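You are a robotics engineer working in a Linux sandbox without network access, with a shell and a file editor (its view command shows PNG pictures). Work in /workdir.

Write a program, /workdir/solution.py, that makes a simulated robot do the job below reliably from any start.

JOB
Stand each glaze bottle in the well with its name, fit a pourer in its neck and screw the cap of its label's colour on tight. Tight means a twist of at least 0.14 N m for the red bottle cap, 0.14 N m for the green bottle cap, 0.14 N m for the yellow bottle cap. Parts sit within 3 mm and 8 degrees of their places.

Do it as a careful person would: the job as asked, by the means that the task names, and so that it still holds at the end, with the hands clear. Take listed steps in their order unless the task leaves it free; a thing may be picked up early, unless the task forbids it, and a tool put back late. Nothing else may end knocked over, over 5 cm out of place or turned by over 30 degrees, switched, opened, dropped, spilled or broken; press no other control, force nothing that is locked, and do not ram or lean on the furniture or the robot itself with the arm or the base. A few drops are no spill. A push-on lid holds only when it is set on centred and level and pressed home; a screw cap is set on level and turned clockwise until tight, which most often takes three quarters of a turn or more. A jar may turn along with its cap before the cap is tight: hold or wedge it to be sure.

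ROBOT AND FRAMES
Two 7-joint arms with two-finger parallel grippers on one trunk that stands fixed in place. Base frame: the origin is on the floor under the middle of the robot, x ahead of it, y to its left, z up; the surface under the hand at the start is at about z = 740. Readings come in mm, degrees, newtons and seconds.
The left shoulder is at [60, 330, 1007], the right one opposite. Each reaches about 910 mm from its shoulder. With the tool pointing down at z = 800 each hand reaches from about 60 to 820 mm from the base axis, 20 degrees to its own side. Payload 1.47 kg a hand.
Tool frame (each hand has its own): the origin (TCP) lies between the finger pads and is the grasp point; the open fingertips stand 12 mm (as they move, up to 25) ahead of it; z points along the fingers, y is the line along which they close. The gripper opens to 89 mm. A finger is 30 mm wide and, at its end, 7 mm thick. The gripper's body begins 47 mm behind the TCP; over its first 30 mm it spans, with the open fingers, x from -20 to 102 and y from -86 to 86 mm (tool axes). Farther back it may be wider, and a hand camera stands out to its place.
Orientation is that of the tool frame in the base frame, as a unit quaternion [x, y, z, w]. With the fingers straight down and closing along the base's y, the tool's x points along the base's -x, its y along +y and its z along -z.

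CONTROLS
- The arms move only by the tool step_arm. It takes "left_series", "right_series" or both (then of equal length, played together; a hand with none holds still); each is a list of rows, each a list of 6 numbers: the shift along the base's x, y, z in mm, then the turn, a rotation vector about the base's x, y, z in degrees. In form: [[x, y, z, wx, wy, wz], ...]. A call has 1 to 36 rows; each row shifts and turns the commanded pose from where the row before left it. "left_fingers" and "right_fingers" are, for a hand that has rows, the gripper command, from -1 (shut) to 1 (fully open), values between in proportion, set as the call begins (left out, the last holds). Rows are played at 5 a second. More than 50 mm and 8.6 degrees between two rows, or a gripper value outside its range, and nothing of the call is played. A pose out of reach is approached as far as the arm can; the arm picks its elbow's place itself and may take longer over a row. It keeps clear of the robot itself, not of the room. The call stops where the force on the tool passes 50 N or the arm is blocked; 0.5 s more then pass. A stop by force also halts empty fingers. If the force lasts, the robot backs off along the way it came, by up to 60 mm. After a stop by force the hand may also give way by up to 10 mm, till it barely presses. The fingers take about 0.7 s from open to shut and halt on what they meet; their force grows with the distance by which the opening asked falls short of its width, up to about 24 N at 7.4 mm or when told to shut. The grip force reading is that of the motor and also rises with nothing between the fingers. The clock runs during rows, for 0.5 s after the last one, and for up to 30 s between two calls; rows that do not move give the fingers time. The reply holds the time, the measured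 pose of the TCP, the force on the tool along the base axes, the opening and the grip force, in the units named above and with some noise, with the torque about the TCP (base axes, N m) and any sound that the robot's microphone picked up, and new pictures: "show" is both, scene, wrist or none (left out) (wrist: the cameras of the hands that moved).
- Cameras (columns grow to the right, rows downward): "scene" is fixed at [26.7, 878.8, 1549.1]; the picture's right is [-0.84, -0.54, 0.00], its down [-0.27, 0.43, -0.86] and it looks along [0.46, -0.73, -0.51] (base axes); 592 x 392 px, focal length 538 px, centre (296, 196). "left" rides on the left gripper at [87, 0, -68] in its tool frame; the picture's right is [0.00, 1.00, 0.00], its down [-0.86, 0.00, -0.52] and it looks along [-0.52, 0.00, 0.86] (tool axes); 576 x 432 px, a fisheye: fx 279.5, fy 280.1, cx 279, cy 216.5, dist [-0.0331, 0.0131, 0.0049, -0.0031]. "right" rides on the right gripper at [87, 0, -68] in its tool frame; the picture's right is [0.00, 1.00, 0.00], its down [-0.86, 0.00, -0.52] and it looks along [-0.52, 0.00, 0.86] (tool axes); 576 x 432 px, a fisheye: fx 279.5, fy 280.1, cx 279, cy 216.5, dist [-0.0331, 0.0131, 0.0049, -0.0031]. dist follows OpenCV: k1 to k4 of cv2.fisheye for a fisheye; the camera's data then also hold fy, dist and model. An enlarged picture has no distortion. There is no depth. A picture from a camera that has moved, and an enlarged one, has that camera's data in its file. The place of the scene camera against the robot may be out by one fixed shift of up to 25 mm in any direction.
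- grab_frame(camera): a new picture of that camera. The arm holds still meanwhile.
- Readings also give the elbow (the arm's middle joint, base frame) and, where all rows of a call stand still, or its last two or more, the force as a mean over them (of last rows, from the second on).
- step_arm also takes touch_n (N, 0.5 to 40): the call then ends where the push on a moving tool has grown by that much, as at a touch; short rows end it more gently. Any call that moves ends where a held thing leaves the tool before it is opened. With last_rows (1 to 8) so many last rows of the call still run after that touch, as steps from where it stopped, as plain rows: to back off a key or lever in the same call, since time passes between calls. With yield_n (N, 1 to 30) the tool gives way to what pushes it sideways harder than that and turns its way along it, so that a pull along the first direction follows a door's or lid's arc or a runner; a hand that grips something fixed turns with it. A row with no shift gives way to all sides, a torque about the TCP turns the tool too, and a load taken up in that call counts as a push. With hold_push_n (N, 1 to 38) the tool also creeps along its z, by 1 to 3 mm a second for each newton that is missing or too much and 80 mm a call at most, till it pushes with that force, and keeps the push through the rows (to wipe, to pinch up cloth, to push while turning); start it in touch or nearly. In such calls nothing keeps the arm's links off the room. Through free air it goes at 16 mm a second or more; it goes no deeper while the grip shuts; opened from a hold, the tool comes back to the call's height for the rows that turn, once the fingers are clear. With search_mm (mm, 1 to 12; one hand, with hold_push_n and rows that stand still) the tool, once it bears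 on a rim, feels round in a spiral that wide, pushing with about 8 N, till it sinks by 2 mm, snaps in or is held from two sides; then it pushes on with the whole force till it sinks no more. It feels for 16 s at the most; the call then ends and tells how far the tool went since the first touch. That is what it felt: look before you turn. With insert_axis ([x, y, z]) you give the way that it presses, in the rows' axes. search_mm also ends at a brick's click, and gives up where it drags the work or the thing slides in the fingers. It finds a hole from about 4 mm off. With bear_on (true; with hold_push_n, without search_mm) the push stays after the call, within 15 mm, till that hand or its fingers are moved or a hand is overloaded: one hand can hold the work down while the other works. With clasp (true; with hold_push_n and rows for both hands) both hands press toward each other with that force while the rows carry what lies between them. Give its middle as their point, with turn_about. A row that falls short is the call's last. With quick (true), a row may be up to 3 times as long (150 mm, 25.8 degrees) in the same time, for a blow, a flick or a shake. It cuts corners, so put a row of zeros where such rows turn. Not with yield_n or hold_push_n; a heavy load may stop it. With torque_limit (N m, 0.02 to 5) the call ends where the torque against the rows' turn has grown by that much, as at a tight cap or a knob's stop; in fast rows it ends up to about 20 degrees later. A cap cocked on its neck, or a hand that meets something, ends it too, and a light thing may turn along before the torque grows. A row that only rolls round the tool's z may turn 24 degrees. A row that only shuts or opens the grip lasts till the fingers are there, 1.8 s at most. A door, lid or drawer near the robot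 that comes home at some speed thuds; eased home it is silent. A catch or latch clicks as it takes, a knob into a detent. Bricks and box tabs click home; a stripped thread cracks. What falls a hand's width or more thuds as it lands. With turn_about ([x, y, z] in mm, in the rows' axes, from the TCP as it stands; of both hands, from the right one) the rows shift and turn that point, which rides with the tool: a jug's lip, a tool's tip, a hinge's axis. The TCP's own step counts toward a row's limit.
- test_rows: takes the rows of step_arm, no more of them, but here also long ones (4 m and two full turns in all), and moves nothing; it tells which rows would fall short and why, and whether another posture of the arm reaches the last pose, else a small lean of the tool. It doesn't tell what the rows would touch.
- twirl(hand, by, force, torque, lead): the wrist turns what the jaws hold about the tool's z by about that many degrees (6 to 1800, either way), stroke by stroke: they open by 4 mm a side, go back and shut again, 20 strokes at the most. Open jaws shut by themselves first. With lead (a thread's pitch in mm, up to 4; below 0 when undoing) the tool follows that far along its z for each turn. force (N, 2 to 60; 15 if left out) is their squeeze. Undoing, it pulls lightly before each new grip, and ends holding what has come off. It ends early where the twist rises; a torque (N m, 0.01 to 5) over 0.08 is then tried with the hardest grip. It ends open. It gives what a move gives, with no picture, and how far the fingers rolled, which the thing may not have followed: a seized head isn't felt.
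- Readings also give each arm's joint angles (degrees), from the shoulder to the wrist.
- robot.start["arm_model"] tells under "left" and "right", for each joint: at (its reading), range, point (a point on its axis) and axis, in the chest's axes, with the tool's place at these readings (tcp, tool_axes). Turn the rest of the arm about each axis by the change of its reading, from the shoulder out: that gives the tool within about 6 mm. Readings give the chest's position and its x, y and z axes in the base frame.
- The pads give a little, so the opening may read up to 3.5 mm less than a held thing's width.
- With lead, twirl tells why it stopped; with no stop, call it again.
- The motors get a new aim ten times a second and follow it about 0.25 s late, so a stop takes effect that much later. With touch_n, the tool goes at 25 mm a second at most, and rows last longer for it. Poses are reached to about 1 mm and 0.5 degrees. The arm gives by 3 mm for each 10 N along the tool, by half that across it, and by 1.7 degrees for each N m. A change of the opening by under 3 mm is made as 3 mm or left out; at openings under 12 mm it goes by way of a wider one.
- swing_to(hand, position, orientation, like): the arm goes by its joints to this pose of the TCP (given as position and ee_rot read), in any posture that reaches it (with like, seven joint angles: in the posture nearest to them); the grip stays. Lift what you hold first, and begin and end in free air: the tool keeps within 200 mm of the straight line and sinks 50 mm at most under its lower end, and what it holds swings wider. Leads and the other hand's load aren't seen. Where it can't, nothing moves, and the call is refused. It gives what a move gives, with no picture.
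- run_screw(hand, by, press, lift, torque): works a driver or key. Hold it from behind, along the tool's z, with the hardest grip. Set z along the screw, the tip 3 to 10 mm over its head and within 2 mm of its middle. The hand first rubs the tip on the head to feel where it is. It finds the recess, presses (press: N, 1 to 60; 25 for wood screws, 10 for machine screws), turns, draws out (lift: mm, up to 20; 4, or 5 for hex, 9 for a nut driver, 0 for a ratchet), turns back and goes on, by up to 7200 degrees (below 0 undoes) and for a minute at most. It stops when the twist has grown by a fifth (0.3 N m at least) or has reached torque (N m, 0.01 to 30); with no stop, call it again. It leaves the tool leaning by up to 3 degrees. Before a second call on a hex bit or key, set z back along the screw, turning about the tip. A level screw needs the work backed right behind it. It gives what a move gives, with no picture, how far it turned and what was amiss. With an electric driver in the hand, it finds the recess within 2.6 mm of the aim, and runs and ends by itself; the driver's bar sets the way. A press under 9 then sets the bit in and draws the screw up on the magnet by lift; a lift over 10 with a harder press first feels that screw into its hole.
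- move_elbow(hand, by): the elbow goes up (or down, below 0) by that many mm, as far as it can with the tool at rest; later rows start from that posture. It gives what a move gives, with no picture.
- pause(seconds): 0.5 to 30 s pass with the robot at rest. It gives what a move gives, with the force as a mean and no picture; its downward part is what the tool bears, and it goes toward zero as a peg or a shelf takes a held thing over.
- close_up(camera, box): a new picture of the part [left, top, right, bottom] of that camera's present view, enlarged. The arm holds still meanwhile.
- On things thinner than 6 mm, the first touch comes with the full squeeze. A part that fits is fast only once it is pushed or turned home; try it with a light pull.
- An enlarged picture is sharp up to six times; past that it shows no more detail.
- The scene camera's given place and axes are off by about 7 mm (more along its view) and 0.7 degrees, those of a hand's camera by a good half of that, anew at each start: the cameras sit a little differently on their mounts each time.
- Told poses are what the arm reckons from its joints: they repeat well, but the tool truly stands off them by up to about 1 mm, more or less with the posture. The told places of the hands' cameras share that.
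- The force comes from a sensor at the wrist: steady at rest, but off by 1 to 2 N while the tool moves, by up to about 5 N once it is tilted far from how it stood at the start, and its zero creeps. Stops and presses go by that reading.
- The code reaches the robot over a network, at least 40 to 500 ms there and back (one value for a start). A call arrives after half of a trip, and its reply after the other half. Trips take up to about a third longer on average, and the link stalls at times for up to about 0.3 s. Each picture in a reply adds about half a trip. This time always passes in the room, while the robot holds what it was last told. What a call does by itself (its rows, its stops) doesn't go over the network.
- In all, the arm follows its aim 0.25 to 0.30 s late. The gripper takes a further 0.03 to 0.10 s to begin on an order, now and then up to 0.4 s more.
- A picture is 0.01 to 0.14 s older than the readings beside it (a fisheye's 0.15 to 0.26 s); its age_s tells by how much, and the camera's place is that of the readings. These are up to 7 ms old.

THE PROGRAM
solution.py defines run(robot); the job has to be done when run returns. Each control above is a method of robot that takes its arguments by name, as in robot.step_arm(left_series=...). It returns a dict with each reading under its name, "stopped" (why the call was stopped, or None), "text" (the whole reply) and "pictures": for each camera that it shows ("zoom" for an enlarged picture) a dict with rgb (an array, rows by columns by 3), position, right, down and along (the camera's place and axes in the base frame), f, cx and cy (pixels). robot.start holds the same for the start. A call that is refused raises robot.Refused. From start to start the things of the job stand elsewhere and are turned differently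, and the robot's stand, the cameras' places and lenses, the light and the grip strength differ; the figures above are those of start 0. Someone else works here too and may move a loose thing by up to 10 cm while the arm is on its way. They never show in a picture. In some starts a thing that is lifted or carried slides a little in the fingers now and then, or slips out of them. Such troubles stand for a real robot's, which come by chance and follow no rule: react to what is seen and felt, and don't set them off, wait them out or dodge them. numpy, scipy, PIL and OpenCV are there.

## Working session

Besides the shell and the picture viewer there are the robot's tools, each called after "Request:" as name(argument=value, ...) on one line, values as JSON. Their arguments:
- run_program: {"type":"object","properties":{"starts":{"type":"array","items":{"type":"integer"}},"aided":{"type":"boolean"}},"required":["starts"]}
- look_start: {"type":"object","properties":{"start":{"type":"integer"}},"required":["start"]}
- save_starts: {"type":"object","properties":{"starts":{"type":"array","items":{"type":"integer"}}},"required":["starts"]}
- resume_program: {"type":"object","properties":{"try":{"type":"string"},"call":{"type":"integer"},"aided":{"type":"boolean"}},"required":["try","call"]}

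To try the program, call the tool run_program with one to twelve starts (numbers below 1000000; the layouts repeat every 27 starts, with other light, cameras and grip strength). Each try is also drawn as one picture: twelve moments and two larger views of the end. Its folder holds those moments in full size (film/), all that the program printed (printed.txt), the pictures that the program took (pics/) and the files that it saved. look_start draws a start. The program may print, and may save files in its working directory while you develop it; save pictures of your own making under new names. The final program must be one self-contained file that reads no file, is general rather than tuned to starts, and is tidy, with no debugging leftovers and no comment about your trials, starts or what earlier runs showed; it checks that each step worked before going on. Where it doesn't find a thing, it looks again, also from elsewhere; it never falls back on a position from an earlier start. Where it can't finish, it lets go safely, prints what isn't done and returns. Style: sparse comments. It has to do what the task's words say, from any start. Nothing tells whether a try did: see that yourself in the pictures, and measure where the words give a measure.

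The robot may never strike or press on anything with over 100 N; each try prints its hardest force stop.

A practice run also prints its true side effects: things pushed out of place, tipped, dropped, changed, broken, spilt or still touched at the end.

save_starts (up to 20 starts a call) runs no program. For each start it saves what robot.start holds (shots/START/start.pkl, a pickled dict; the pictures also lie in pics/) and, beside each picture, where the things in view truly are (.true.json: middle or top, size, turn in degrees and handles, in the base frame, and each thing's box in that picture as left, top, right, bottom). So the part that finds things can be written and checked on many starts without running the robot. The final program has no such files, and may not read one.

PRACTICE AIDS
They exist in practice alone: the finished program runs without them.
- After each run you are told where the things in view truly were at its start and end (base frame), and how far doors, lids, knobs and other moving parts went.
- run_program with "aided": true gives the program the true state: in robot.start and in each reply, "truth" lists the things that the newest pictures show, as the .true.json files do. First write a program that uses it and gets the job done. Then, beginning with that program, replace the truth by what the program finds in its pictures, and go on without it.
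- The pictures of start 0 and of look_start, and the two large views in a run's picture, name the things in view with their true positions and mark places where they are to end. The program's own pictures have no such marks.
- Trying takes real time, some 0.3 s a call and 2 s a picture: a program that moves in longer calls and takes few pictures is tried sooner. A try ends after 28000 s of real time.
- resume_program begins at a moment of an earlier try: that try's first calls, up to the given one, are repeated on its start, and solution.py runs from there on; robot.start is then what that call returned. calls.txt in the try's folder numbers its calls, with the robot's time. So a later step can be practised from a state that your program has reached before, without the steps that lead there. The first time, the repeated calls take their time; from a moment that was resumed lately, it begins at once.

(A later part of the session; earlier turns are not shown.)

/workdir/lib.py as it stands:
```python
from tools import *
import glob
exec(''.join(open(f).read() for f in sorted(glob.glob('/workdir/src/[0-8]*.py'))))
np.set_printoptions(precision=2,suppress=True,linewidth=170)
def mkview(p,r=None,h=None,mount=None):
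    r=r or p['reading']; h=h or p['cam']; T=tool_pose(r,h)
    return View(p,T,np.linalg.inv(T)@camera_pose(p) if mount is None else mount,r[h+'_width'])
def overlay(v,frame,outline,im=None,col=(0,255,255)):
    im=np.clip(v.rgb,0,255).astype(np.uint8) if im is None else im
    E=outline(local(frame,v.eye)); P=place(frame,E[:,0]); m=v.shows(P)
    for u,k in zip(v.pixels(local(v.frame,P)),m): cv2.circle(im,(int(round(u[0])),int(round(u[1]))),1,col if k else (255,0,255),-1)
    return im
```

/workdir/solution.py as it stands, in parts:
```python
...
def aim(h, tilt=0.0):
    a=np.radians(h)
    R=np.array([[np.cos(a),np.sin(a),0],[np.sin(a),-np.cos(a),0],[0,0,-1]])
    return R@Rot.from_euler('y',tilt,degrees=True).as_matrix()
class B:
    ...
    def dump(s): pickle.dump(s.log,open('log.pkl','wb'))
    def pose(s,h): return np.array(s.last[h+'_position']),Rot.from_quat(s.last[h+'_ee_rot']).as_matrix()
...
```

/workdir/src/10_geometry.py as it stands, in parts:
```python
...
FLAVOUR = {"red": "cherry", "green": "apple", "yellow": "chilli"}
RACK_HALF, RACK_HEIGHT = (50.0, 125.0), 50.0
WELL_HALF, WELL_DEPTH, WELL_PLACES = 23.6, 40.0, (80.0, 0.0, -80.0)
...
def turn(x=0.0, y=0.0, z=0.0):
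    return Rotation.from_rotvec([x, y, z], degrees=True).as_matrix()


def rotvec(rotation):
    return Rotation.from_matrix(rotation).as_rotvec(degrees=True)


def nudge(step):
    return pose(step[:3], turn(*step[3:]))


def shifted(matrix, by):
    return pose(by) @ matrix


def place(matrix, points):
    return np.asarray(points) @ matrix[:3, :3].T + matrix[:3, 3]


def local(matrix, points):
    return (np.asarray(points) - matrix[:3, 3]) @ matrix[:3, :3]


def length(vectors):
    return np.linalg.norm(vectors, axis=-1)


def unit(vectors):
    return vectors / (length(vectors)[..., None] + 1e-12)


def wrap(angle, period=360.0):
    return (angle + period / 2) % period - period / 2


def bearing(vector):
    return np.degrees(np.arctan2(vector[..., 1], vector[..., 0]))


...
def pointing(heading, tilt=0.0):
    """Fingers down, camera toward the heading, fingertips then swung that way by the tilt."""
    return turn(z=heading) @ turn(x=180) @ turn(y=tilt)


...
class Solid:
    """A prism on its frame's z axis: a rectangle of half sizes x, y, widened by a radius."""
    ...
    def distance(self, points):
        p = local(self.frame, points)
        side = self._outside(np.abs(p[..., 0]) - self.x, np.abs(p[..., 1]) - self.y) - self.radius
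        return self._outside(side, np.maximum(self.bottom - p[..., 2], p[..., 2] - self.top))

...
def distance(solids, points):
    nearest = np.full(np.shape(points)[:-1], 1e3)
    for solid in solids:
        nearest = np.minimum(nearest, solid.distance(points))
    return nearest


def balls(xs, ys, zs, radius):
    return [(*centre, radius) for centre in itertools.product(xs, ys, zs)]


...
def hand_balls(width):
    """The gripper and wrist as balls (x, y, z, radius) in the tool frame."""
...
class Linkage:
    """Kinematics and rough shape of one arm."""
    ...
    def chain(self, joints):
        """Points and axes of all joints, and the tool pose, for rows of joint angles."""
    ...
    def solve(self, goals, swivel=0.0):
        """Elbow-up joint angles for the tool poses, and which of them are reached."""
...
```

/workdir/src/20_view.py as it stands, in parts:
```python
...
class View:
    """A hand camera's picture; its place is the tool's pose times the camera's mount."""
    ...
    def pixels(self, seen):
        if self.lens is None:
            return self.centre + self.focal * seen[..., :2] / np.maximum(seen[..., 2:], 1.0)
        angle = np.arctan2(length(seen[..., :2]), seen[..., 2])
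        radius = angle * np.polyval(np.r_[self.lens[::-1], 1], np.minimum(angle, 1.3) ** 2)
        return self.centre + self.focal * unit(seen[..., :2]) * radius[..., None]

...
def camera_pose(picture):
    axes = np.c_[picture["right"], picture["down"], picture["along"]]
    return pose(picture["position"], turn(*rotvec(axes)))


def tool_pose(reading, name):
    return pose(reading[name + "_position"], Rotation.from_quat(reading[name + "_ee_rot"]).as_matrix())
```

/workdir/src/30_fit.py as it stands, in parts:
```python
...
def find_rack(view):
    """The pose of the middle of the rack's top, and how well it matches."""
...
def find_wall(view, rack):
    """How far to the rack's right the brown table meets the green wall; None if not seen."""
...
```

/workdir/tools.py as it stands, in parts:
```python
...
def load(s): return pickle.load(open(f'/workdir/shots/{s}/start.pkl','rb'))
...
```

```bash
cd /workdir; cat > src/50_hand.py <<'E'


# ---------------------------------------------------------------- the room and the hands

class Setback(Exception):
    """A step did not work; it may be tried again."""


@dataclass
class Room:
    rack: np.ndarray = None
    wall: float = None
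    leaflet: np.ndarray = None
    parts: list = field(default_factory=list)

    def solids(self, without=()):
        solids = [Solid(pose((700, 0, TABLE)), 520, 1500, 0, -100, 0)]
        if self.rack is not None:
            solids.append(Solid(self.rack, *RACK_HALF, 0, -RACK_HEIGHT, 0))
            solids.append(Solid(self.rack, 12, RACK_HALF[1] + 26, 0, -RACK_HEIGHT, 6 - RACK_HEIGHT))
        if self.wall is not None:
            # Wall, pier, sill, window and its handle: x from, x to, how far out of the wall, z from, z to.
            for near, far, out, low, high in ((-900, 600, 0, -100, 250), (-15, 600, 0, 0, 1200),
                                              (-900, 35, 40, 205, 255), (-900, 0, -72, 0, 1200),
                                              (-510, -440, -25, 535, 700)):
                middle = pose(((near + far) / 2, out - self.wall - 200, 0))
                solids.append(Solid(self.rack @ middle, (far - near) / 2, 200, 0, low, high))
        if self.leaflet is not None:
            solids.append(Solid(self.leaflet @ pose(rotation=turn(y=30)) @ pose((40, 0, 0)), 42, 211, 0, -60, 306))
            solids.append(Solid(self.leaflet @ pose((160, 0, 0)), 35, 211, 0, 0, 200))
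            solids.append(Solid(self.leaflet @ pose((400, 0, 0)), 200, 1500, 0, 0, 1200))
        for part in self.parts:
            if part not in without:
                solids += part.solids()
        return solids


class Hand:
    """One arm with its gripper and camera."""

    def __init__(self, robot, name, room):
        self.robot, self.name, self.room = robot, name, room
        self.reading = robot.start
        self.linkage = Linkage(robot.start, name)
        self.aim = self.tool
        picture = robot.start["pictures"][name]
        self.mount = np.linalg.inv(self.tool) @ camera_pose(picture)
        self.first_view = View(picture, self.tool, self.mount)
        self.steady = False
        self.load = np.zeros((0, 4))
        self.other = None

    def read(self, key):
        return np.array(self.reading[f"{self.name}_{key}"])

    @property
    def tool(self):
        return tool_pose(self.reading, self.name)

    @property
    def width(self):
        return float(self.read("width"))

    def outward(self, point):
        return bearing(np.asarray(point)[:2] - self.linkage.shoulder[:2])

    def call(self, control, **arguments):
        self.reading = getattr(self.robot, control)(**arguments)
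        self.steady = control == "pause"
        if self.reading["stopped"]:
            self.aim = self.tool
        return self.reading["stopped"]

    def settle(self):
        if not self.steady:
            self.call("pause", seconds=0.5)

    def look(self, point, radius):
        """An enlarged picture of what lies within the radius around the point."""
        self.settle()
        seen = local(self.tool @ self.mount, point)
        size = np.array(self.first_view.rgb.shape[1::-1])
        half = int(np.clip(self.first_view.focal[0] * np.arctan(radius / length(seen)), 48, 170))
        middle = np.clip(self.first_view.pixels(seen), half, size - half).astype(int)
        reply = self.robot.close_up(camera=self.name, box=np.r_[middle - half, middle + half].tolist())
        return View(reply["pictures"]["zoom"], self.tool, self.mount, self.width)

    def rows(self, rows, **options):
        return self.call("step_arm", **{self.name + "_series": np.asarray(rows).tolist()}, **options)

    def move(self, goal, step=20.0, **options):
        """Goes straight to the pose; returns why it stopped, if it did."""
        change = np.r_[(goal - self.aim)[:3, 3], rotvec(goal[:3, :3] @ self.aim[:3, :3].T)]
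        count = int(np.clip(np.ceil(max(length(change[:3]) / step, length(change[3:]) / 6)), 1, 36))
        self.aim = goal
        return self.rows([change / count] * count, **options)

    def grip(self, width):
        self.rows(np.zeros((2, 6)), **{self.name + "_fingers": float(np.clip(width / 44.5 - 1, -1, 1))})

    def clearance(self, joints, shape, solids):
        centres, radii = self.linkage.shape(joints, shape)
        return distance(solids, centres) - radii, centres

    def other_arm(self):
        centres, radii = self.other.linkage.shape(self.other.read("joint angles")[None], np.array(
            balls([0], [0], (-60, -200), 105)))
        return [Solid(pose(centre), 0, 0, radius, -radius, radius) for centre, radius in zip(centres[0], radii)]

    def route_margin(self, stops, solids):
        """By how much a way through these postures keeps more room than it should."""
        path = np.concatenate([np.linspace(a, b, 6 + int(np.abs(b - a)[:6].max() + abs(b - a)[6] / 6))
                               for a, b in zip(stops, stops[1:])])
        gaps, centres = self.clearance(path, np.r_[hand_balls(self.width), self.load], solids)
        wanted = np.minimum(*(gaps[end] - 2 + 0.1 * length(centres - centres[end]) for end in (0, -1)))
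        return np.min(gaps - np.minimum(wanted, 22.0))

    def raised(self, joints, height):
        """A posture with the tool lifted to the height, drawn in as far as reach demands."""
        tool = self.linkage.chain(joints[None])[2][0]
        inward = unit((self.linkage.shoulder - tool[:3, 3]) * (1, 1, 0))
        lift = max(height - tool[2, 3], 0) * UP
        postures, reached = self.linkage.solve([shifted(tool, lift + by * inward) for by in range(0, 330, 30)])
        return postures[reached.argmax()]

    def travel(self, goal, joints=None, without=()):
        """Swings through free air to the pose, by way of higher postures where things are in the way."""
        if joints is None:
            (joints,), (reached,) = self.linkage.solve([goal])
            if not reached:
                raise Setback(f"the {self.name} hand cannot reach {goal[:3, 3].round()}")
        now, solids = self.read("joint angles"), self.room.solids(without) + self.other_arm()
        best, margin = [], self.route_margin([now, joints], solids)
        for height in np.arange(min(self.tool[2, 3], goal[2, 3]) + 40, 1260, 50):
            if margin >= 0:
                break
            first, last = self.raised(now, height), self.raised(joints, height)
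            middle = self.linkage.solve([self.rest_pose(25, height)])[0][0]
            for by in ([first], [last], [first, last], [middle], [first, middle, last]):
                room = self.route_margin([now, *by, joints], solids) if margin < 0 else margin
                if room > margin:
                    best, margin = by, room
        if margin < -6:
            raise Setback(f"the {self.name} hand has no free way to {goal[:3, 3].round()}")
        for posture in best:
            self.swing(self.linkage.chain(posture[None])[2][0], posture)
        self.swing(goal, joints)

    def swing(self, goal, joints):
        stopped = self.call("swing_to", hand=self.name, position=goal[:3, 3].tolist(), like=joints.tolist(),
                            orientation=Rotation.from_matrix(goal[:3, :3]).as_quat().tolist())
        if stopped:
            raise Setback(stopped)
        self.aim = goal

    def rest_pose(self, inward=5, height=1080.0):
        heading = self.linkage.sense * inward
        position = self.linkage.shoulder * (1, 1, 0) + turn(z=heading) @ (300, 0, height)
        return pose(position, pointing(heading))

    def rest(self):
        goal = self.rest_pose()
        if length((goal - self.tool)[:3, 3]) > 10:
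            self.travel(goal)

    def overlook(self, point, height):
        """Holds the camera that high over the point, looking about straight down."""
        away = length(point[:2] - self.linkage.shoulder[:2])
        heading = self.outward(point)
        goals = []
        for short, aside, tilt in itertools.product((0, 50, 100, 160, 220), (0, 5, 10, 16, 24), (31, 45)):
            rotation = pointing(heading + self.linkage.sense * aside, tilt)
            eye = self.linkage.shoulder * (1, 1, 0) + (away - short) * unit(rotation[:, 0] * (1, 1, 0))
            goals.append(pose(eye + (TABLE + height) * UP - rotation @ self.mount[:3, 3], rotation))
        self.travel(*self.first_free(goals))

    def first_free(self, goals, without=()):
        joints, reached = self.linkage.solve(goals)
        shape = np.r_[hand_balls(self.width), self.load]
        gaps = self.clearance(joints, shape, self.room.solids(without) + self.other_arm())[0].min(1)
        free = reached & (gaps > 15)
        if not free.any():
            raise Setback(f"the {self.name} hand has no room at {goals[0][:3, 3].round()}")
        return goals[free.argmax()], joints[free.argmax()]

    def calibrate(self):
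        """Finds the camera's true mount, and the rack as this arm reckons it, from views of the rack."""
        middle = self.room.rack[:3, 3]
        heading = self.outward(middle)
        away = min(length((middle - self.linkage.shoulder)[:2]), 660)
        views = []
        for roll, tilt, short in ((-125, 0, 0), (0, 12, 0), (125, 0, 0), (0, 42, 40)):
            position = self.linkage.shoulder * (1, 1, 0) + turn(z=heading) @ (away - short, 0, TABLE + 205)
            self.travel(pose(position, pointing(heading - self.linkage.sense * roll, tilt)))
            views.append(self.look(middle, 140))
        mount = self.mount

        def arrange(state):
            self.mount = mount @ nudge(state[:6])
            for view in views:
                view.frame = view.tool @ self.mount
            return self.room.rack @ nudge(state[6:])

        self.rack, share = fit(views, rack_outline, arrange, (5, 5, 5, 0.6, 0.6, 0.6, 9, 9, 0.3, 0.1, 0.1, 1),
                               (10, 8, 5, 3, 2, 1.5, 1.5))
        if share < 0.5:
            self.mount = mount
            raise Setback(f"the {self.name} camera does not see the rack well")
E
cat > dev.py <<'E'


import pickle, time
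class Recorder:
    def __init__(s, robot):
        s._r = robot; s.start = robot.start; s.Refused = robot.Refused; s.last = robot.start; s.log = []; s.n = 0
        s.trace = open('trace.txt', 'w')
    def __getattr__(s, name):
        def call(**k):
            try: r = getattr(s._r, name)(**k)
            except s.Refused as e:
                print('REFUSED', name, k, e, file=s.trace); raise
            s.n += 1
            if 'left_position' in r:
                s.last = r; h = k.get('hand') or ('left' if 'left_series' in k else 'right' if 'right_series' in k else s.h); s.h = h
                o = {a: b for a, b in k.items() if a not in ('hand', 'position', 'orientation', 'like', 'seconds') and 'series' not in a}
                extra = r['text'].split('clock:')[0].strip().replace('\n', ' / ') + ' '.join(l for l in r['text'].split('chest axes')[-1].split('\n')[1:])
                extra += ' '.join(l for l in r['text'].split('clock:')[-1].split('\n') if 'sound' in l)
                print(s.n, name, h[0], o, r['clock'], r[h + '_position'], 'F', r.get(h + '_wrist_force'), 'M', r[h + '_moment'], 'w', r[h + '_width'], 'q', np.round(r[h + '_joint angles']).astype(int).tolist(), extra, file=s.trace, flush=True)
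            if r.get('pictures'):
                pics = {a: dict(p, rgb=None, call=s.n) for a, p in r['pictures'].items()}
                s.log.append((name, k.get('camera'), dict(s.last, pictures=pics, truth=r.get('truth'))))
                print(s.n, name, k, file=s.trace)
            return r
        return call
    h = 'right'
def note(*a):
    print('   #', *a, file=REC.trace, flush=True)
_run = run
def run(robot):
    global REC
    np.set_printoptions(precision=2, suppress=True, linewidth=200)
    REC = Recorder(robot)
    try: _run(REC)
    finally: pickle.dump(dict(log=REC.log, start=robot.start, keep=KEEP), open('log.pkl', 'wb'))
KEEP = {}
E
cat > src/90_main.py <<'E'


def run(robot):
    room = Room()
    left, right = hands = [Hand(robot, name, room) for name in ("left", "right")]
    left.other, right.other = right, left
    rack, share = find_rack(right.first_view)
    room.wall = find_wall(right.first_view, rack)
    room.rack = pose((*rack[:2, 3], TABLE + RACK_HEIGHT), turn(z=bearing(rack[:3, 0])))
    left.rest()
    right.rest()
    for hand, spots in ((left, ((-60, 200), (180, 220))), (right, ((-80, -40), (180, -20), (220, -280), (-50, -280)))):
        m = hand.mount
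        hand.calibrate()
        KEEP[hand.name] = (hand.mount, hand.rack)
        d = np.linalg.inv(m) @ hand.mount
        print(hand.name, hand.mount[:3, 3], rotvec(d[:3, :3]), hand.rack[:3, 3], rotvec(hand.rack[:3, :3]))
        for spot in spots:
            point = place(room.rack, (*spot, -RACK_HEIGHT))
            hand.overlook(point, 470)
            hand.look(point, 290)
        hand.rest()
E
cat > build.sh <<'E'
#!/bin/sh
cd /workdir; cat src/*.py > solution.py; [ "$1" = final ] || cat dev.py >> solution.py; python3 -m py_compile solution.py
E
chmod +x build.sh; ./build.sh
```

```text
(no output)
```

Request:
run_program(starts=[0,22], aided=true)

```text
start 0: the program ran to its end; ended at 67 s after 47 calls; force stops 0; side effects: none; picture: runs/008_start0/film.png
truly, at the start (base frame, mm): cherry glaze bottle middle [606.0, 185.0, 804.0], turned -16.0 degrees; white pourer middle [699.0, -72.0, 752.0], turned -61.0 degrees; apple glaze bottle middle [419.0, -77.0, 804.0], turned 162.0 degrees; white pourer middle [712.0, -209.0, 752.0], turned -163.0 degrees; chilli glaze bottle middle [712.0, -137.0, 804.0], turned -55.0 degrees; white pourer middle [525.0, -323.0, 752.0], turned 59.0 degrees; red bottle cap middle [636.0, -312.0, 757.0], turned -153.0 degrees; green bottle cap middle [785.0, -327.0, 757.0], turned 59.0 degrees; yellow bottle cap middle [624.0, -162.0, 757.0], turned 22.0 degrees
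truly, at the end (base frame, mm): cherry glaze bottle middle [606.0, 185.0, 804.0], turned -16.0 degrees; white pourer middle [699.0, -72.0, 752.0], turned -61.0 degrees; apple glaze bottle middle [419.0, -77.0, 804.0], turned 162.0 degrees; white pourer middle [712.0, -209.0, 752.0], turned -163.0 degrees; chilli glaze bottle middle [712.0, -137.0, 804.0], turned -55.0 degrees; white pourer middle [525.0, -323.0, 752.0], turned 59.0 degrees; red bottle cap middle [636.0, -312.0, 757.0], turned -153.0 degrees; green bottle cap middle [785.0, -327.0, 757.0], turned 59.0 degrees; yellow bottle cap middle [624.0, -162.0, 757.0], turned 22.0 degrees; ripe cherry middle [533.0, 388.0, 754.0], turned -115.0 degrees; ripe cherry middle [533.0, 441.0, 754.0], turned 178.0 degrees; ripe cherry middle [587.0, 390.0, 754.0], turned 44.0 degrees; ripe cherry middle [534.0, 493.0, 754.0], turned 111.0 degrees; shallow cherry dish middle [560.0, 440.0, 746.0], turned -90.0 degrees; ripe cherry middle [587.0, 439.0, 754.0], turned -23.0 degrees; ripe cherry middle [585.0, 490.0, 754.0], turned -90.0 degrees
left [ 87.87   0.03 -67.66] [0.27 0.2  0.13] [524.45 -65.14 788.34] [ 0.04  0.04 -0.26]
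right [ 87.19  -1.6  -64.04] [ 0.33 -0.17 -0.27] [523.4  -65.74 788.12] [0.01 0.02 0.02]

start 22: the program ran to its end; ended at 71 s after 46 calls; force stops 0; side effects: none; picture: runs/008_start22/film.png
truly, at the start (base frame, mm): cherry glaze bottle middle [563.0, -74.0, 804.0], turned -71.0 degrees; white pourer middle [586.0, -277.0, 752.0], turned 1.0 degrees; apple glaze bottle middle [727.0, -354.0, 804.0], turned -179.0 degrees; white pourer middle [806.0, -155.0, 752.0], turned 62.0 degrees; chilli glaze bottle middle [720.0, 147.0, 804.0], turned -16.0 degrees; white pourer middle [769.0, -296.0, 752.0], turned 54.0 degrees; red bottle cap middle [570.0, -368.0, 757.0], turned -118.0 degrees; green bottle cap middle [850.0, -375.0, 757.0], turned -35.0 degrees; yellow bottle cap middle [639.0, -467.0, 757.0], turned -10.0 degrees
truly, at the end (base frame, mm): cherry glaze bottle middle [563.0, -74.0, 804.0], turned -71.0 degrees; white pourer middle [586.0, -277.0, 752.0], turned 1.0 degrees; apple glaze bottle middle [727.0, -354.0, 804.0], turned -179.0 degrees; white pourer middle [806.0, -155.0, 752.0], turned 62.0 degrees; chilli glaze bottle middle [720.0, 147.0, 804.0], turned -16.0 degrees; white pourer middle [769.0, -296.0, 752.0], turned 54.0 degrees; red bottle cap middle [570.0, -368.0, 757.0], turned -118.0 degrees; green bottle cap middle [850.0, -375.0, 757.0], turned -35.0 degrees; yellow bottle cap middle [639.0, -467.0, 757.0], turned -10.0 degrees
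left [ 85.82  -1.   -63.48] [-0.02  0.31 -0.12] [ 673.4  -164.33  787.57] [0.01 0.2  0.1 ]
right [ 85.59   4.93 -65.31] [0.35 0.01 0.7 ] [ 674.63 -164.92  787.81] [ 0.    0.04 -0.39]
```

Request:
run_program(starts=[1,4,7,9,12,16,20,23])

```text
start 1: the program ran to its end; ended at 75 s after 47 calls; force stops 0; side effects: none; picture: runs/009_start1/film.png
truly, at the start (base frame, mm): cherry glaze bottle middle [400.0, 39.0, 804.0], turned -38.0 degrees; white pourer middle [469.0, -361.0, 752.0], turned 20.0 degrees; apple glaze bottle middle [664.0, 18.0, 804.0], turned 105.0 degrees; white pourer middle [698.0, -164.0, 752.0], turned -43.0 degrees; chilli glaze bottle middle [561.0, 83.0, 804.0], turned 103.0 degrees; white pourer middle [618.0, -351.0, 752.0], turned -141.0 degrees; red bottle cap middle [685.0, -385.0, 757.0], turned 109.0 degrees; green bottle cap middle [543.0, -492.0, 757.0], turned -155.0 degrees; yellow bottle cap middle [612.0, -407.0, 757.0], turned -27.0 degrees; ripe cherry middle [533.0, 288.0, 754.0], turned -115.0 degrees; ripe cherry middle [587.0, 289.0, 754.0], turned 44.0 degrees; brass thumb nut middle [673.0, 252.0, 759.0], turned -90.0 degrees; ripe cherry middle [533.0, 340.0, 754.0], turned 178.0 degrees; coil spring middle [725.0, 252.0, 777.0], turned -90.0 degrees; shallow cherry dish middle [560.0, 340.0, 746.0], turned -90.0 degrees; ripe cherry middle [587.0, 339.0, 754.0], turned -23.0 degrees
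truly, at the end (base frame, mm): cherry glaze bottle middle [400.0, 39.0, 804.0], turned -38.0 degrees; white pourer middle [469.0, -361.0, 752.0], turned 20.0 degrees; apple glaze bottle middle [664.0, 18.0, 804.0], turned 105.0 degrees; white pourer middle [698.0, -164.0, 752.0], turned -43.0 degrees; chilli glaze bottle middle [561.0, 83.0, 804.0], turned 103.0 degrees; white pourer middle [618.0, -351.0, 752.0], turned -141.0 degrees; red bottle cap middle [685.0, -385.0, 757.0], turned 109.0 degrees; green bottle cap middle [543.0, -492.0, 757.0], turned -155.0 degrees; yellow bottle cap middle [612.0, -407.0, 757.0], turned -27.0 degrees; ripe cherry middle [533.0, 288.0, 754.0], turned -115.0 degrees; ripe cherry middle [533.0, 340.0, 754.0], turned 178.0 degrees; ripe cherry middle [534.0, 393.0, 754.0], turned 111.0 degrees; shallow cherry dish middle [560.0, 340.0, 746.0], turned -90.0 degrees; ripe cherry middle [587.0, 289.0, 754.0], turned 44.0 degrees; ripe cherry middle [587.0, 339.0, 754.0], turned -23.0 degrees; ripe cherry middle [586.0, 390.0, 754.0], turned -90.0 degrees
left [ 88.06  -3.09 -74.88] [-0.09 -0.11  0.18] [ 524.74 -164.73  788.38] [0.01 0.02 0.  ]
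right [ 93.92   2.88 -76.13] [-0.33 -0.55  0.23] [ 523.94 -166.1   788.21] [ 0.1   0.01 -0.64]

start 4: the program ran to its end; ended at 72 s after 47 calls; force stops 0; side effects: none; picture: runs/009_start4/film.png
truly, at the start (base frame, mm): cherry glaze bottle middle [740.0, 162.0, 804.0], turned 137.0 degrees; white pourer middle [782.0, -242.0, 752.0], turned 13.0 degrees; apple glaze bottle middle [719.0, 33.0, 804.0], turned -128.0 degrees; white pourer middle [421.0, -155.0, 752.0], turned 74.0 degrees; chilli glaze bottle middle [711.0, -77.0, 804.0], turned -114.0 degrees; white pourer middle [638.0, -179.0, 752.0], turned -118.0 degrees; red bottle cap middle [719.0, -182.0, 757.0], turned 57.0 degrees; green bottle cap middle [844.0, -394.0, 757.0], turned 34.0 degrees; yellow bottle cap middle [492.0, -304.0, 757.0], turned 56.0 degrees; ripe cherry middle [583.0, 388.0, 754.0], turned -115.0 degrees; ripe cherry middle [637.0, 390.0, 754.0], turned 44.0 degrees; ripe cherry middle [583.0, 441.0, 754.0], turned 178.0 degrees; brass thumb nut middle [723.0, 352.0, 759.0], turned -90.0 degrees; shallow cherry dish middle [610.0, 440.0, 746.0], turned -90.0 degrees; ripe cherry middle [637.0, 439.0, 754.0], turned -23.0 degrees
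truly, at the end (base frame, mm): cherry glaze bottle middle [740.0, 162.0, 804.0], turned 137.0 degrees; white pourer middle [782.0, -242.0, 752.0], turned 13.0 degrees; apple glaze bottle middle [719.0, 33.0, 804.0], turned -128.0 degrees; white pourer middle [421.0, -155.0, 752.0], turned 74.0 degrees; chilli glaze bottle middle [711.0, -77.0, 804.0], turned -114.0 degrees; white pourer middle [638.0, -179.0, 752.0], turned -118.0 degrees; red bottle cap middle [719.0, -182.0, 757.0], turned 57.0 degrees; green bottle cap middle [844.0, -394.0, 757.0], turned 34.0 degrees; yellow bottle cap middle [492.0, -304.0, 757.0], turned 56.0 degrees; ripe cherry middle [583.0, 388.0, 754.0], turned -115.0 degrees; ripe cherry middle [583.0, 441.0, 754.0], turned 178.0 degrees; ripe cherry middle [637.0, 390.0, 754.0], turned 44.0 degrees; ripe cherry middle [584.0, 493.0, 754.0], turned 111.0 degrees; shallow cherry dish middle [610.0, 440.0, 746.0], turned -90.0 degrees; ripe cherry middle [637.0, 439.0, 754.0], turned -23.0 degrees
left [ 89.96  -0.93 -72.1 ] [0.16 0.12 0.12] [574.59 -65.07 787.71] [ 0.05  0.05 -0.47]
right [ 83.94  -1.89 -69.85] [-0.22  0.26 -0.25] [574.79 -65.07 787.6 ] [0.03 0.04 0.27]

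start 7: the program ran to its end; ended at 72 s after 47 calls; force stops 0; side effects: none; picture: runs/009_start7/film.png
truly, at the start (base frame, mm): cherry glaze bottle middle [575.0, 153.0, 804.0], turned 5.0 degrees; white pourer middle [719.0, -156.0, 752.0], turned 107.0 degrees; apple glaze bottle middle [690.0, 78.0, 804.0], turned 141.0 degrees; white pourer middle [455.0, -169.0, 752.0], turned -142.0 degrees; chilli glaze bottle middle [786.0, 31.0, 804.0], turned 164.0 degrees; white pourer middle [784.0, -247.0, 752.0], turned -152.0 degrees; red bottle cap middle [661.0, -277.0, 757.0], turned -179.0 degrees; green bottle cap middle [572.0, -342.0, 757.0], turned -108.0 degrees; yellow bottle cap middle [703.0, -82.0, 757.0], turned -40.0 degrees; ripe cherry middle [583.0, 388.0, 754.0], turned -115.0 degrees; ripe cherry middle [637.0, 390.0, 754.0], turned 44.0 degrees; ripe cherry middle [583.0, 441.0, 754.0], turned 178.0 degrees; shallow cherry dish middle [610.0, 440.0, 746.0], turned -90.0 degrees; ripe cherry middle [637.0, 439.0, 754.0], turned -23.0 degrees; brass thumb nut middle [723.0, 352.0, 759.0], turned -90.0 degrees
truly, at the end (base frame, mm): cherry glaze bottle middle [575.0, 153.0, 804.0], turned 5.0 degrees; white pourer middle [719.0, -156.0, 752.0], turned 107.0 degrees; apple glaze bottle middle [690.0, 78.0, 804.0], turned 141.0 degrees; white pourer middle [455.0, -169.0, 752.0], turned -142.0 degrees; chilli glaze bottle middle [786.0, 31.0, 804.0], turned 164.0 degrees; white pourer middle [784.0, -247.0, 752.0], turned -152.0 degrees; red bottle cap middle [661.0, -277.0, 757.0], turned -179.0 degrees; green bottle cap middle [572.0, -342.0, 757.0], turned -108.0 degrees; yellow bottle cap middle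 [703.0, -82.0, 757.0], turned -40.0 degrees; ripe cherry middle [583.0, 388.0, 754.0], turned -115.0 degrees; ripe cherry middle [583.0, 441.0, 754.0], turned 178.0 degrees; ripe cherry middle [637.0, 390.0, 754.0], turned 44.0 degrees; ripe cherry middle [584.0, 493.0, 754.0], turned 111.0 degrees; shallow cherry dish middle [610.0, 440.0, 746.0], turned -90.0 degrees; ripe cherry middle [637.0, 439.0, 754.0], turned -23.0 degrees
left [ 87.99  -0.64 -75.61] [ 0.28  0.38 -0.  ] [574.85 -64.34 787.48] [-0.01  0.02  0.13]
right [ 82.88  -0.86 -59.94] [0.22 0.21 0.09] [574.77 -65.63 787.93] [0.02 0.06 0.28]

start 9: the program ran to its end; ended at 83 s after 46 calls; force stops 0; side effects: none; picture: runs/009_start9/film.png
truly, at the start (base frame, mm): cherry glaze bottle middle [501.0, 160.0, 804.0], turned -178.0 degrees; white pourer middle [688.0, -451.0, 752.0], turned 78.0 degrees; apple glaze bottle middle [694.0, -24.0, 804.0], turned -117.0 degrees; white pourer middle [750.0, -155.0, 752.0], turned -71.0 degrees; chilli glaze bottle middle [667.0, 192.0, 804.0], turned -95.0 degrees; white pourer middle [543.0, -376.0, 752.0], turned -61.0 degrees; red bottle cap middle [516.0, -255.0, 757.0], turned 154.0 degrees; green bottle cap middle [681.0, -173.0, 757.0], turned 17.0 degrees; yellow bottle cap middle [701.0, -357.0, 757.0], turned -178.0 degrees; bottling leaflet middle [921.0, -150.0, 873.0], turned -91.0 degrees
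truly, at the end (base frame, mm): cherry glaze bottle middle [501.0, 160.0, 804.0], turned -178.0 degrees; white pourer middle [688.0, -451.0, 752.0], turned 78.0 degrees; apple glaze bottle middle [694.0, -24.0, 804.0], turned -117.0 degrees; white pourer middle [750.0, -155.0, 752.0], turned -71.0 degrees; chilli glaze bottle middle [667.0, 192.0, 804.0], turned -95.0 degrees; white pourer middle [543.0, -376.0, 752.0], turned -61.0 degrees; red bottle cap middle [516.0, -255.0, 757.0], turned 154.0 degrees; green bottle cap middle [681.0, -173.0, 757.0], turned 17.0 degrees; yellow bottle cap middle [701.0, -357.0, 757.0], turned -178.0 degrees; ripe cherry middle [583.0, 338.0, 754.0], turned -115.0 degrees; ripe cherry middle [583.0, 391.0, 754.0], turned 178.0 degrees; ripe cherry middle [584.0, 443.0, 754.0], turned 111.0 degrees; shallow cherry dish middle [610.0, 390.0, 746.0], turned -90.0 degrees; ripe cherry middle [637.0, 340.0, 754.0], turned 44.0 degrees; ripe cherry middle [637.0, 389.0, 754.0], turned -23.0 degrees; ripe cherry middle [635.0, 440.0, 754.0], turned -90.0 degrees
left [ 87.54  -4.09 -69.29] [0.62 0.07 0.53] [ 574.48 -114.65  787.73] [-0.02  0.07 -0.34]
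right [ 85.39   1.9  -62.13] [-0.02  0.38 -0.67] [ 574.97 -114.75  789.09] [ 0.03 -0.01  0.54]

start 12: the program ran to its end; ended at 76 s after 46 calls; force stops 0; side effects: none; picture: runs/009_start12/film.png
truly, at the start (base frame, mm): cherry glaze bottle middle [610.0, 184.0, 804.0], turned 62.0 degrees; white pourer middle [715.0, 54.0, 752.0], turned -145.0 degrees; apple glaze bottle middle [690.0, -28.0, 804.0], turned 119.0 degrees; white pourer middle [789.0, -134.0, 752.0], turned 173.0 degrees; chilli glaze bottle middle [731.0, -108.0, 804.0], turned 166.0 degrees; white pourer middle [689.0, -397.0, 752.0], turned -146.0 degrees; red bottle cap middle [667.0, -172.0, 757.0], turned 163.0 degrees; green bottle cap middle [813.0, -319.0, 757.0], turned -170.0 degrees; yellow bottle cap middle [631.0, -266.0, 757.0], turned -161.0 degrees; ripe cherry middle [583.0, 388.0, 754.0], turned -115.0 degrees; ripe cherry middle [637.0, 390.0, 754.0], turned 44.0 degrees
truly, at the end (base frame, mm): cherry glaze bottle middle [610.0, 184.0, 804.0], turned 62.0 degrees; white pourer middle [715.0, 54.0, 752.0], turned -145.0 degrees; apple glaze bottle middle [690.0, -28.0, 804.0], turned 119.0 degrees; white pourer middle [789.0, -134.0, 752.0], turned 173.0 degrees; chilli glaze bottle middle [731.0, -108.0, 804.0], turned 166.0 degrees; white pourer middle [689.0, -397.0, 752.0], turned -146.0 degrees; red bottle cap middle [667.0, -172.0, 757.0], turned 163.0 degrees; green bottle cap middle [813.0, -319.0, 757.0], turned -170.0 degrees; yellow bottle cap middle [631.0, -266.0, 757.0], turned -161.0 degrees; ripe cherry middle [583.0, 388.0, 754.0], turned -115.0 degrees; ripe cherry middle [583.0, 441.0, 754.0], turned 178.0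 degrees; ripe cherry middle [637.0, 390.0, 754.0], turned 44.0 degrees; ripe cherry middle [584.0, 493.0, 754.0], turned 111.0 degrees; shallow cherry dish middle [610.0, 440.0, 746.0], turned -90.0 degrees; ripe cherry middle [637.0, 439.0, 754.0], turned -23.0 degrees
left [ 85.21  -1.62 -71.21] [0.12 0.04 0.56] [574.77 -63.63 787.9 ] [ 0.06  0.03 -0.39]
right [ 87.46   0.53 -73.16] [-0.05  0.08 -0.15] [574.74 -64.37 788.01] [ 0.08  0.02 -0.06]

start 16: the program ran to its end; ended at 70 s after 47 calls; force stops 0; side effects: none; picture: runs/009_start16/film.png
truly, at the start (base frame, mm): cherry glaze bottle middle [744.0, 220.0, 804.0], turned 147.0 degrees; white pourer middle [678.0, -316.0, 752.0], turned -31.0 degrees; apple glaze bottle middle [647.0, 185.0, 804.0], turned 65.0 degrees; white pourer middle [678.0, -85.0, 752.0], turned -128.0 degrees; chilli glaze bottle middle [567.0, 220.0, 804.0], turned 67.0 degrees; white pourer middle [773.0, -208.0, 752.0], turned -21.0 degrees; red bottle cap middle [749.0, 31.0, 757.0], turned -138.0 degrees; green bottle cap middle [637.0, -415.0, 757.0], turned 101.0 degrees; yellow bottle cap middle [700.0, -230.0, 757.0], turned -133.0 degrees; ripe cherry middle [583.0, 388.0, 754.0], turned -115.0 degrees; ripe cherry middle [637.0, 390.0, 754.0], turned 44.0 degrees; ripe cherry middle [583.0, 441.0, 754.0], turned 178.0 degrees; shallow cherry dish middle [610.0, 440.0, 746.0], turned -90.0 degrees; ripe cherry middle [637.0, 439.0, 754.0], turned -23.0 degrees; brass thumb nut middle [723.0, 352.0, 759.0], turned -90.0 degrees
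truly, at the end (base frame, mm): cherry glaze bottle middle [744.0, 220.0, 804.0], turned 147.0 degrees; white pourer middle [678.0, -316.0, 752.0], turned -31.0 degrees; apple glaze bottle middle [647.0, 185.0, 804.0], turned 65.0 degrees; white pourer middle [678.0, -85.0, 752.0], turned -128.0 degrees; chilli glaze bottle middle [567.0, 220.0, 804.0], turned 67.0 degrees; white pourer middle [773.0, -208.0, 752.0], turned -21.0 degrees; red bottle cap middle [749.0, 31.0, 757.0], turned -138.0 degrees; green bottle cap middle [637.0, -415.0, 757.0], turned 101.0 degrees; yellow bottle cap middle [700.0, -230.0, 757.0], turned -133.0 degrees; ripe cherry middle [583.0, 388.0, 754.0], turned -115.0 degrees; ripe cherry middle [583.0, 441.0, 754.0], turned 178.0 degrees; ripe cherry middle [637.0, 390.0, 754.0], turned 44.0 degrees; ripe cherry middle [584.0, 493.0, 754.0], turned 111.0 degrees; shallow cherry dish middle [610.0, 440.0, 746.0], turned -90.0 degrees; ripe cherry middle [637.0, 439.0, 754.0], turned -23.0 degrees
left [ 83.86   1.12 -63.35] [ 0.37  0.31 -0.09] [574.7  -64.95 787.8 ] [-0.01  0.03  0.03]
right [ 88.35   5.67 -78.51] [0.69 0.13 0.18] [576.15 -66.   788.13] [ 0.07  0.02 -0.42]

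start 20: the program ran to its end; ended at 68 s after 47 calls; force stops 0; side effects: none; picture: runs/009_start20/film.png
truly, at the start (base frame, mm): cherry glaze bottle middle [674.0, 123.0, 804.0], turned -164.0 degrees; white pourer middle [916.0, -290.0, 752.0], turned 16.0 degrees; apple glaze bottle middle [627.0, 244.0, 804.0], turned 166.0 degrees; white pourer middle [671.0, -246.0, 752.0], turned 3.0 degrees; chilli glaze bottle middle [758.0, 55.0, 804.0], turned 72.0 degrees; white pourer middle [559.0, -444.0, 752.0], turned -27.0 degrees; red bottle cap middle [683.0, -54.0, 757.0], turned 68.0 degrees; green bottle cap middle [420.0, -210.0, 757.0], turned -87.0 degrees; yellow bottle cap middle [587.0, -278.0, 757.0], turned -117.0 degrees
truly, at the end (base frame, mm): cherry glaze bottle middle [674.0, 123.0, 804.0], turned -164.0 degrees; white pourer middle [916.0, -290.0, 752.0], turned 16.0 degrees; apple glaze bottle middle [627.0, 244.0, 804.0], turned 166.0 degrees; white pourer middle [671.0, -246.0, 752.0], turned 3.0 degrees; chilli glaze bottle middle [758.0, 55.0, 804.0], turned 72.0 degrees; white pourer middle [559.0, -444.0, 752.0], turned -27.0 degrees; red bottle cap middle [683.0, -54.0, 757.0], turned 68.0 degrees; green bottle cap middle [420.0, -210.0, 757.0], turned -87.0 degrees; yellow bottle cap middle [587.0, -278.0, 757.0], turned -117.0 degrees; ripe cherry middle [583.0, 388.0, 754.0], turned -115.0 degrees; ripe cherry middle [583.0, 441.0, 754.0], turned 178.0 degrees; ripe cherry middle [637.0, 390.0, 754.0], turned 44.0 degrees; ripe cherry middle [584.0, 493.0, 754.0], turned 111.0 degrees; shallow cherry dish middle [610.0, 440.0, 746.0], turned -90.0 degrees
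left [ 84.14   0.2  -60.46] [ 0.05 -0.43  0.46] [574.36 -64.61 788.02] [-0.04  0.05 -0.36]
right [ 89.39   2.46 -64.41] [ 0.27 -0.01 -0.2 ] [574.96 -65.58 787.69] [ 0.03  0.02 -0.03]

start 23: the program ran to its end; ended at 77 s after 47 calls; force stops 0; side effects: none; picture: runs/009_start23/film.png
truly, at the start (base frame, mm): cherry glaze bottle middle [706.0, -158.0, 804.0], turned -25.0 degrees; white pourer middle [629.0, -396.0, 752.0], turned -158.0 degrees; apple glaze bottle middle [778.0, -291.0, 804.0], turned -49.0 degrees; white pourer middle [684.0, -52.0, 752.0], turned -40.0 degrees; chilli glaze bottle middle [616.0, 25.0, 804.0], turned 43.0 degrees; white pourer middle [653.0, -271.0, 752.0], turned -9.0 degrees; red bottle cap middle [543.0, -452.0, 757.0], turned -61.0 degrees; green bottle cap middle [557.0, -529.0, 757.0], turned 78.0 degrees; yellow bottle cap middle [843.0, -575.0, 757.0], turned -126.0 degrees
truly, at the end (base frame, mm): cherry glaze bottle middle [706.0, -158.0, 804.0], turned -25.0 degrees; white pourer middle [629.0, -396.0, 752.0], turned -158.0 degrees; apple glaze bottle middle [778.0, -291.0, 804.0], turned -49.0 degrees; white pourer middle [684.0, -52.0, 752.0], turned -40.0 degrees; chilli glaze bottle middle [616.0, 25.0, 804.0], turned 43.0 degrees; white pourer middle [653.0, -271.0, 752.0], turned -9.0 degrees; red bottle cap middle [543.0, -452.0, 757.0], turned -61.0 degrees; green bottle cap middle [557.0, -529.0, 757.0], turned 78.0 degrees; yellow bottle cap middle [843.0, -575.0, 757.0], turned -126.0 degrees; ripe cherry middle [583.0, 291.0, 754.0], turned 178.0 degrees; ripe cherry middle [584.0, 343.0, 754.0], turned 111.0 degrees; ripe cherry middle [583.0, 238.0, 754.0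], turned -115.0 degrees; shallow cherry dish middle [610.0, 290.0, 746.0], turned -90.0 degrees; ripe cherry middle [637.0, 289.0, 754.0], turned -23.0 degrees; ripe cherry middle [636.0, 340.0, 754.0], turned -90.0 degrees; ripe cherry middle [637.0, 240.0, 754.0], turned 44.0 degrees
left [ 85.     2.   -70.83] [-0.2   0.56  0.38] [ 574.48 -214.73  787.75] [-0.    0.15  0.03]
right [ 83.54   0.26 -61.01] [-0.26 -0.03  0.14] [ 574.8  -214.81  787.42] [ 0.02  0.04 -0.05]
```

```bash
cd /workdir; sed -i 's/RACK_HALF, RACK_HEIGHT = (50.0, 125.0), 50.0/RACK_HALF, RACK_HEIGHT = (50.0, 125.0), 48.0/' src/10_geometry.py; cat >> lib.py <<'E'
def getrun(run):
    D=pickle.load(open(f'/workdir/runs/{run}/log.pkl','rb')); P=[]
    for n,c,r in D['log']:
        for a,p in r['pictures'].items():
            P.append(dict(p,reading=r,cam=c,file=f"/workdir/runs/{run}/pics/{p['call']:03d}_{a}.png"))
    D['pics']=P; return D
def rgb(p):
    if p['rgb'] is None: p['rgb']=cv2.imread(p['file'])[...,::-1].copy()
    return p
SURV=['008_start0','008_start22']+[f'009_start{s}' for s in (1,4,7,9,12,16,20,23)]
E
ls runs/009_start1/pics | head -12; grep close_up runs/009_start1/trace.txt | head -3; cat > t7.py <<'E'
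from lib import *
M0=pose((86.6,0,-68),Rotation.from_matrix(np.c_[[0,1,0],[-.856,0,-.517],[-.517,0,.856]]).as_matrix())
for run in SURV:
    D=getrun(run)
    for h in ('left','right'):
        P=[rgb(p) for p in D['pics'] if p['cam']==h][:6]; o=[]
        for mode in 'ABC':
            V=[]
            for p in P:
                T=tool_pose(p['reading'],h); Tc=camera_pose(p)@np.linalg.inv(M0)
                if mode=='B': T=Tc
                if mode=='C': T=pose(T[:3,3],Tc[:3,:3])
                V.append(View(p,T,D['keep'][h][0]))
            m0,r0=D['keep'][h]; r0=pose((*r0[:2,3],788))
            def arr(s):
                for v in V: v.frame=v.tool@m0@nudge(s[:6])
                return r0@nudge(s[6:])
            F,q=fit(V,rack_outline,arr,(5,5,5,.6,.6,.6,9,9,5,.2,.2,1),(5,3,2,1.5,1.5))
            res=[]
            for v in V[:4]:
                G,_=fit([v],rack_outline,lambda s:F@nudge(s),(3,3,.01,.01,.01,1),(1.5,1.5)); res.append(np.r_[(G-F)[:2,3],bearing(G[:3,0])-bearing(F[:3,0])])
            o.append(f"{mode} {wrap(F[:2,3]-(525,-65),50)} z{F[2,3]:.1f} yaw {bearing(F[:3,0]):5.2f} rms {np.sqrt(np.mean(np.square(res)[:,:2])):.2f} {np.std(np.array(res)[:,2]):.2f}")
        print(run[9:],h[0],' | '.join(o),round(q,2))
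E
python3 t7.py
```

```text
000_left.json
000_left.png
000_right.json
000_right.png
000_scene.json
000_scene.png
006_zoom.json
006_zoom.png
011_zoom.json
011_zoom.png
015_zoom.json
015_zoom.png
5 close_up {'camera': 'left', 'box': [110, 35, 400, 325]}
9 close_up {'camera': 'left', 'box': [132, 30, 422, 320]}
12 close_up {'camera': 'left', 'box': [155, 37, 445, 327]}[ WARN:0@0.210] global loadsave.cpp:275 findDecoder imread_('/workdir/runs/008_start0/pics/006_zoom.png'): can't open/read file: check file path/integrity
Traceback (most recent call last):
  File "/workdir/t7.py", line 6, in <module>
    P=[rgb(p) for p in D['pics'] if p['cam']==h][:6]; o=[]
       ~~~^^^
  File "/workdir/lib.py", line 20, in rgb
    if p['rgb'] is None: p['rgb']=cv2.imread(p['file'])[...,::-1].copy()
                                  ~~~~~~~~~~~~~~~~~~~~~^^^^^^^^^^
TypeError: 'NoneType' object is not subscriptable
```

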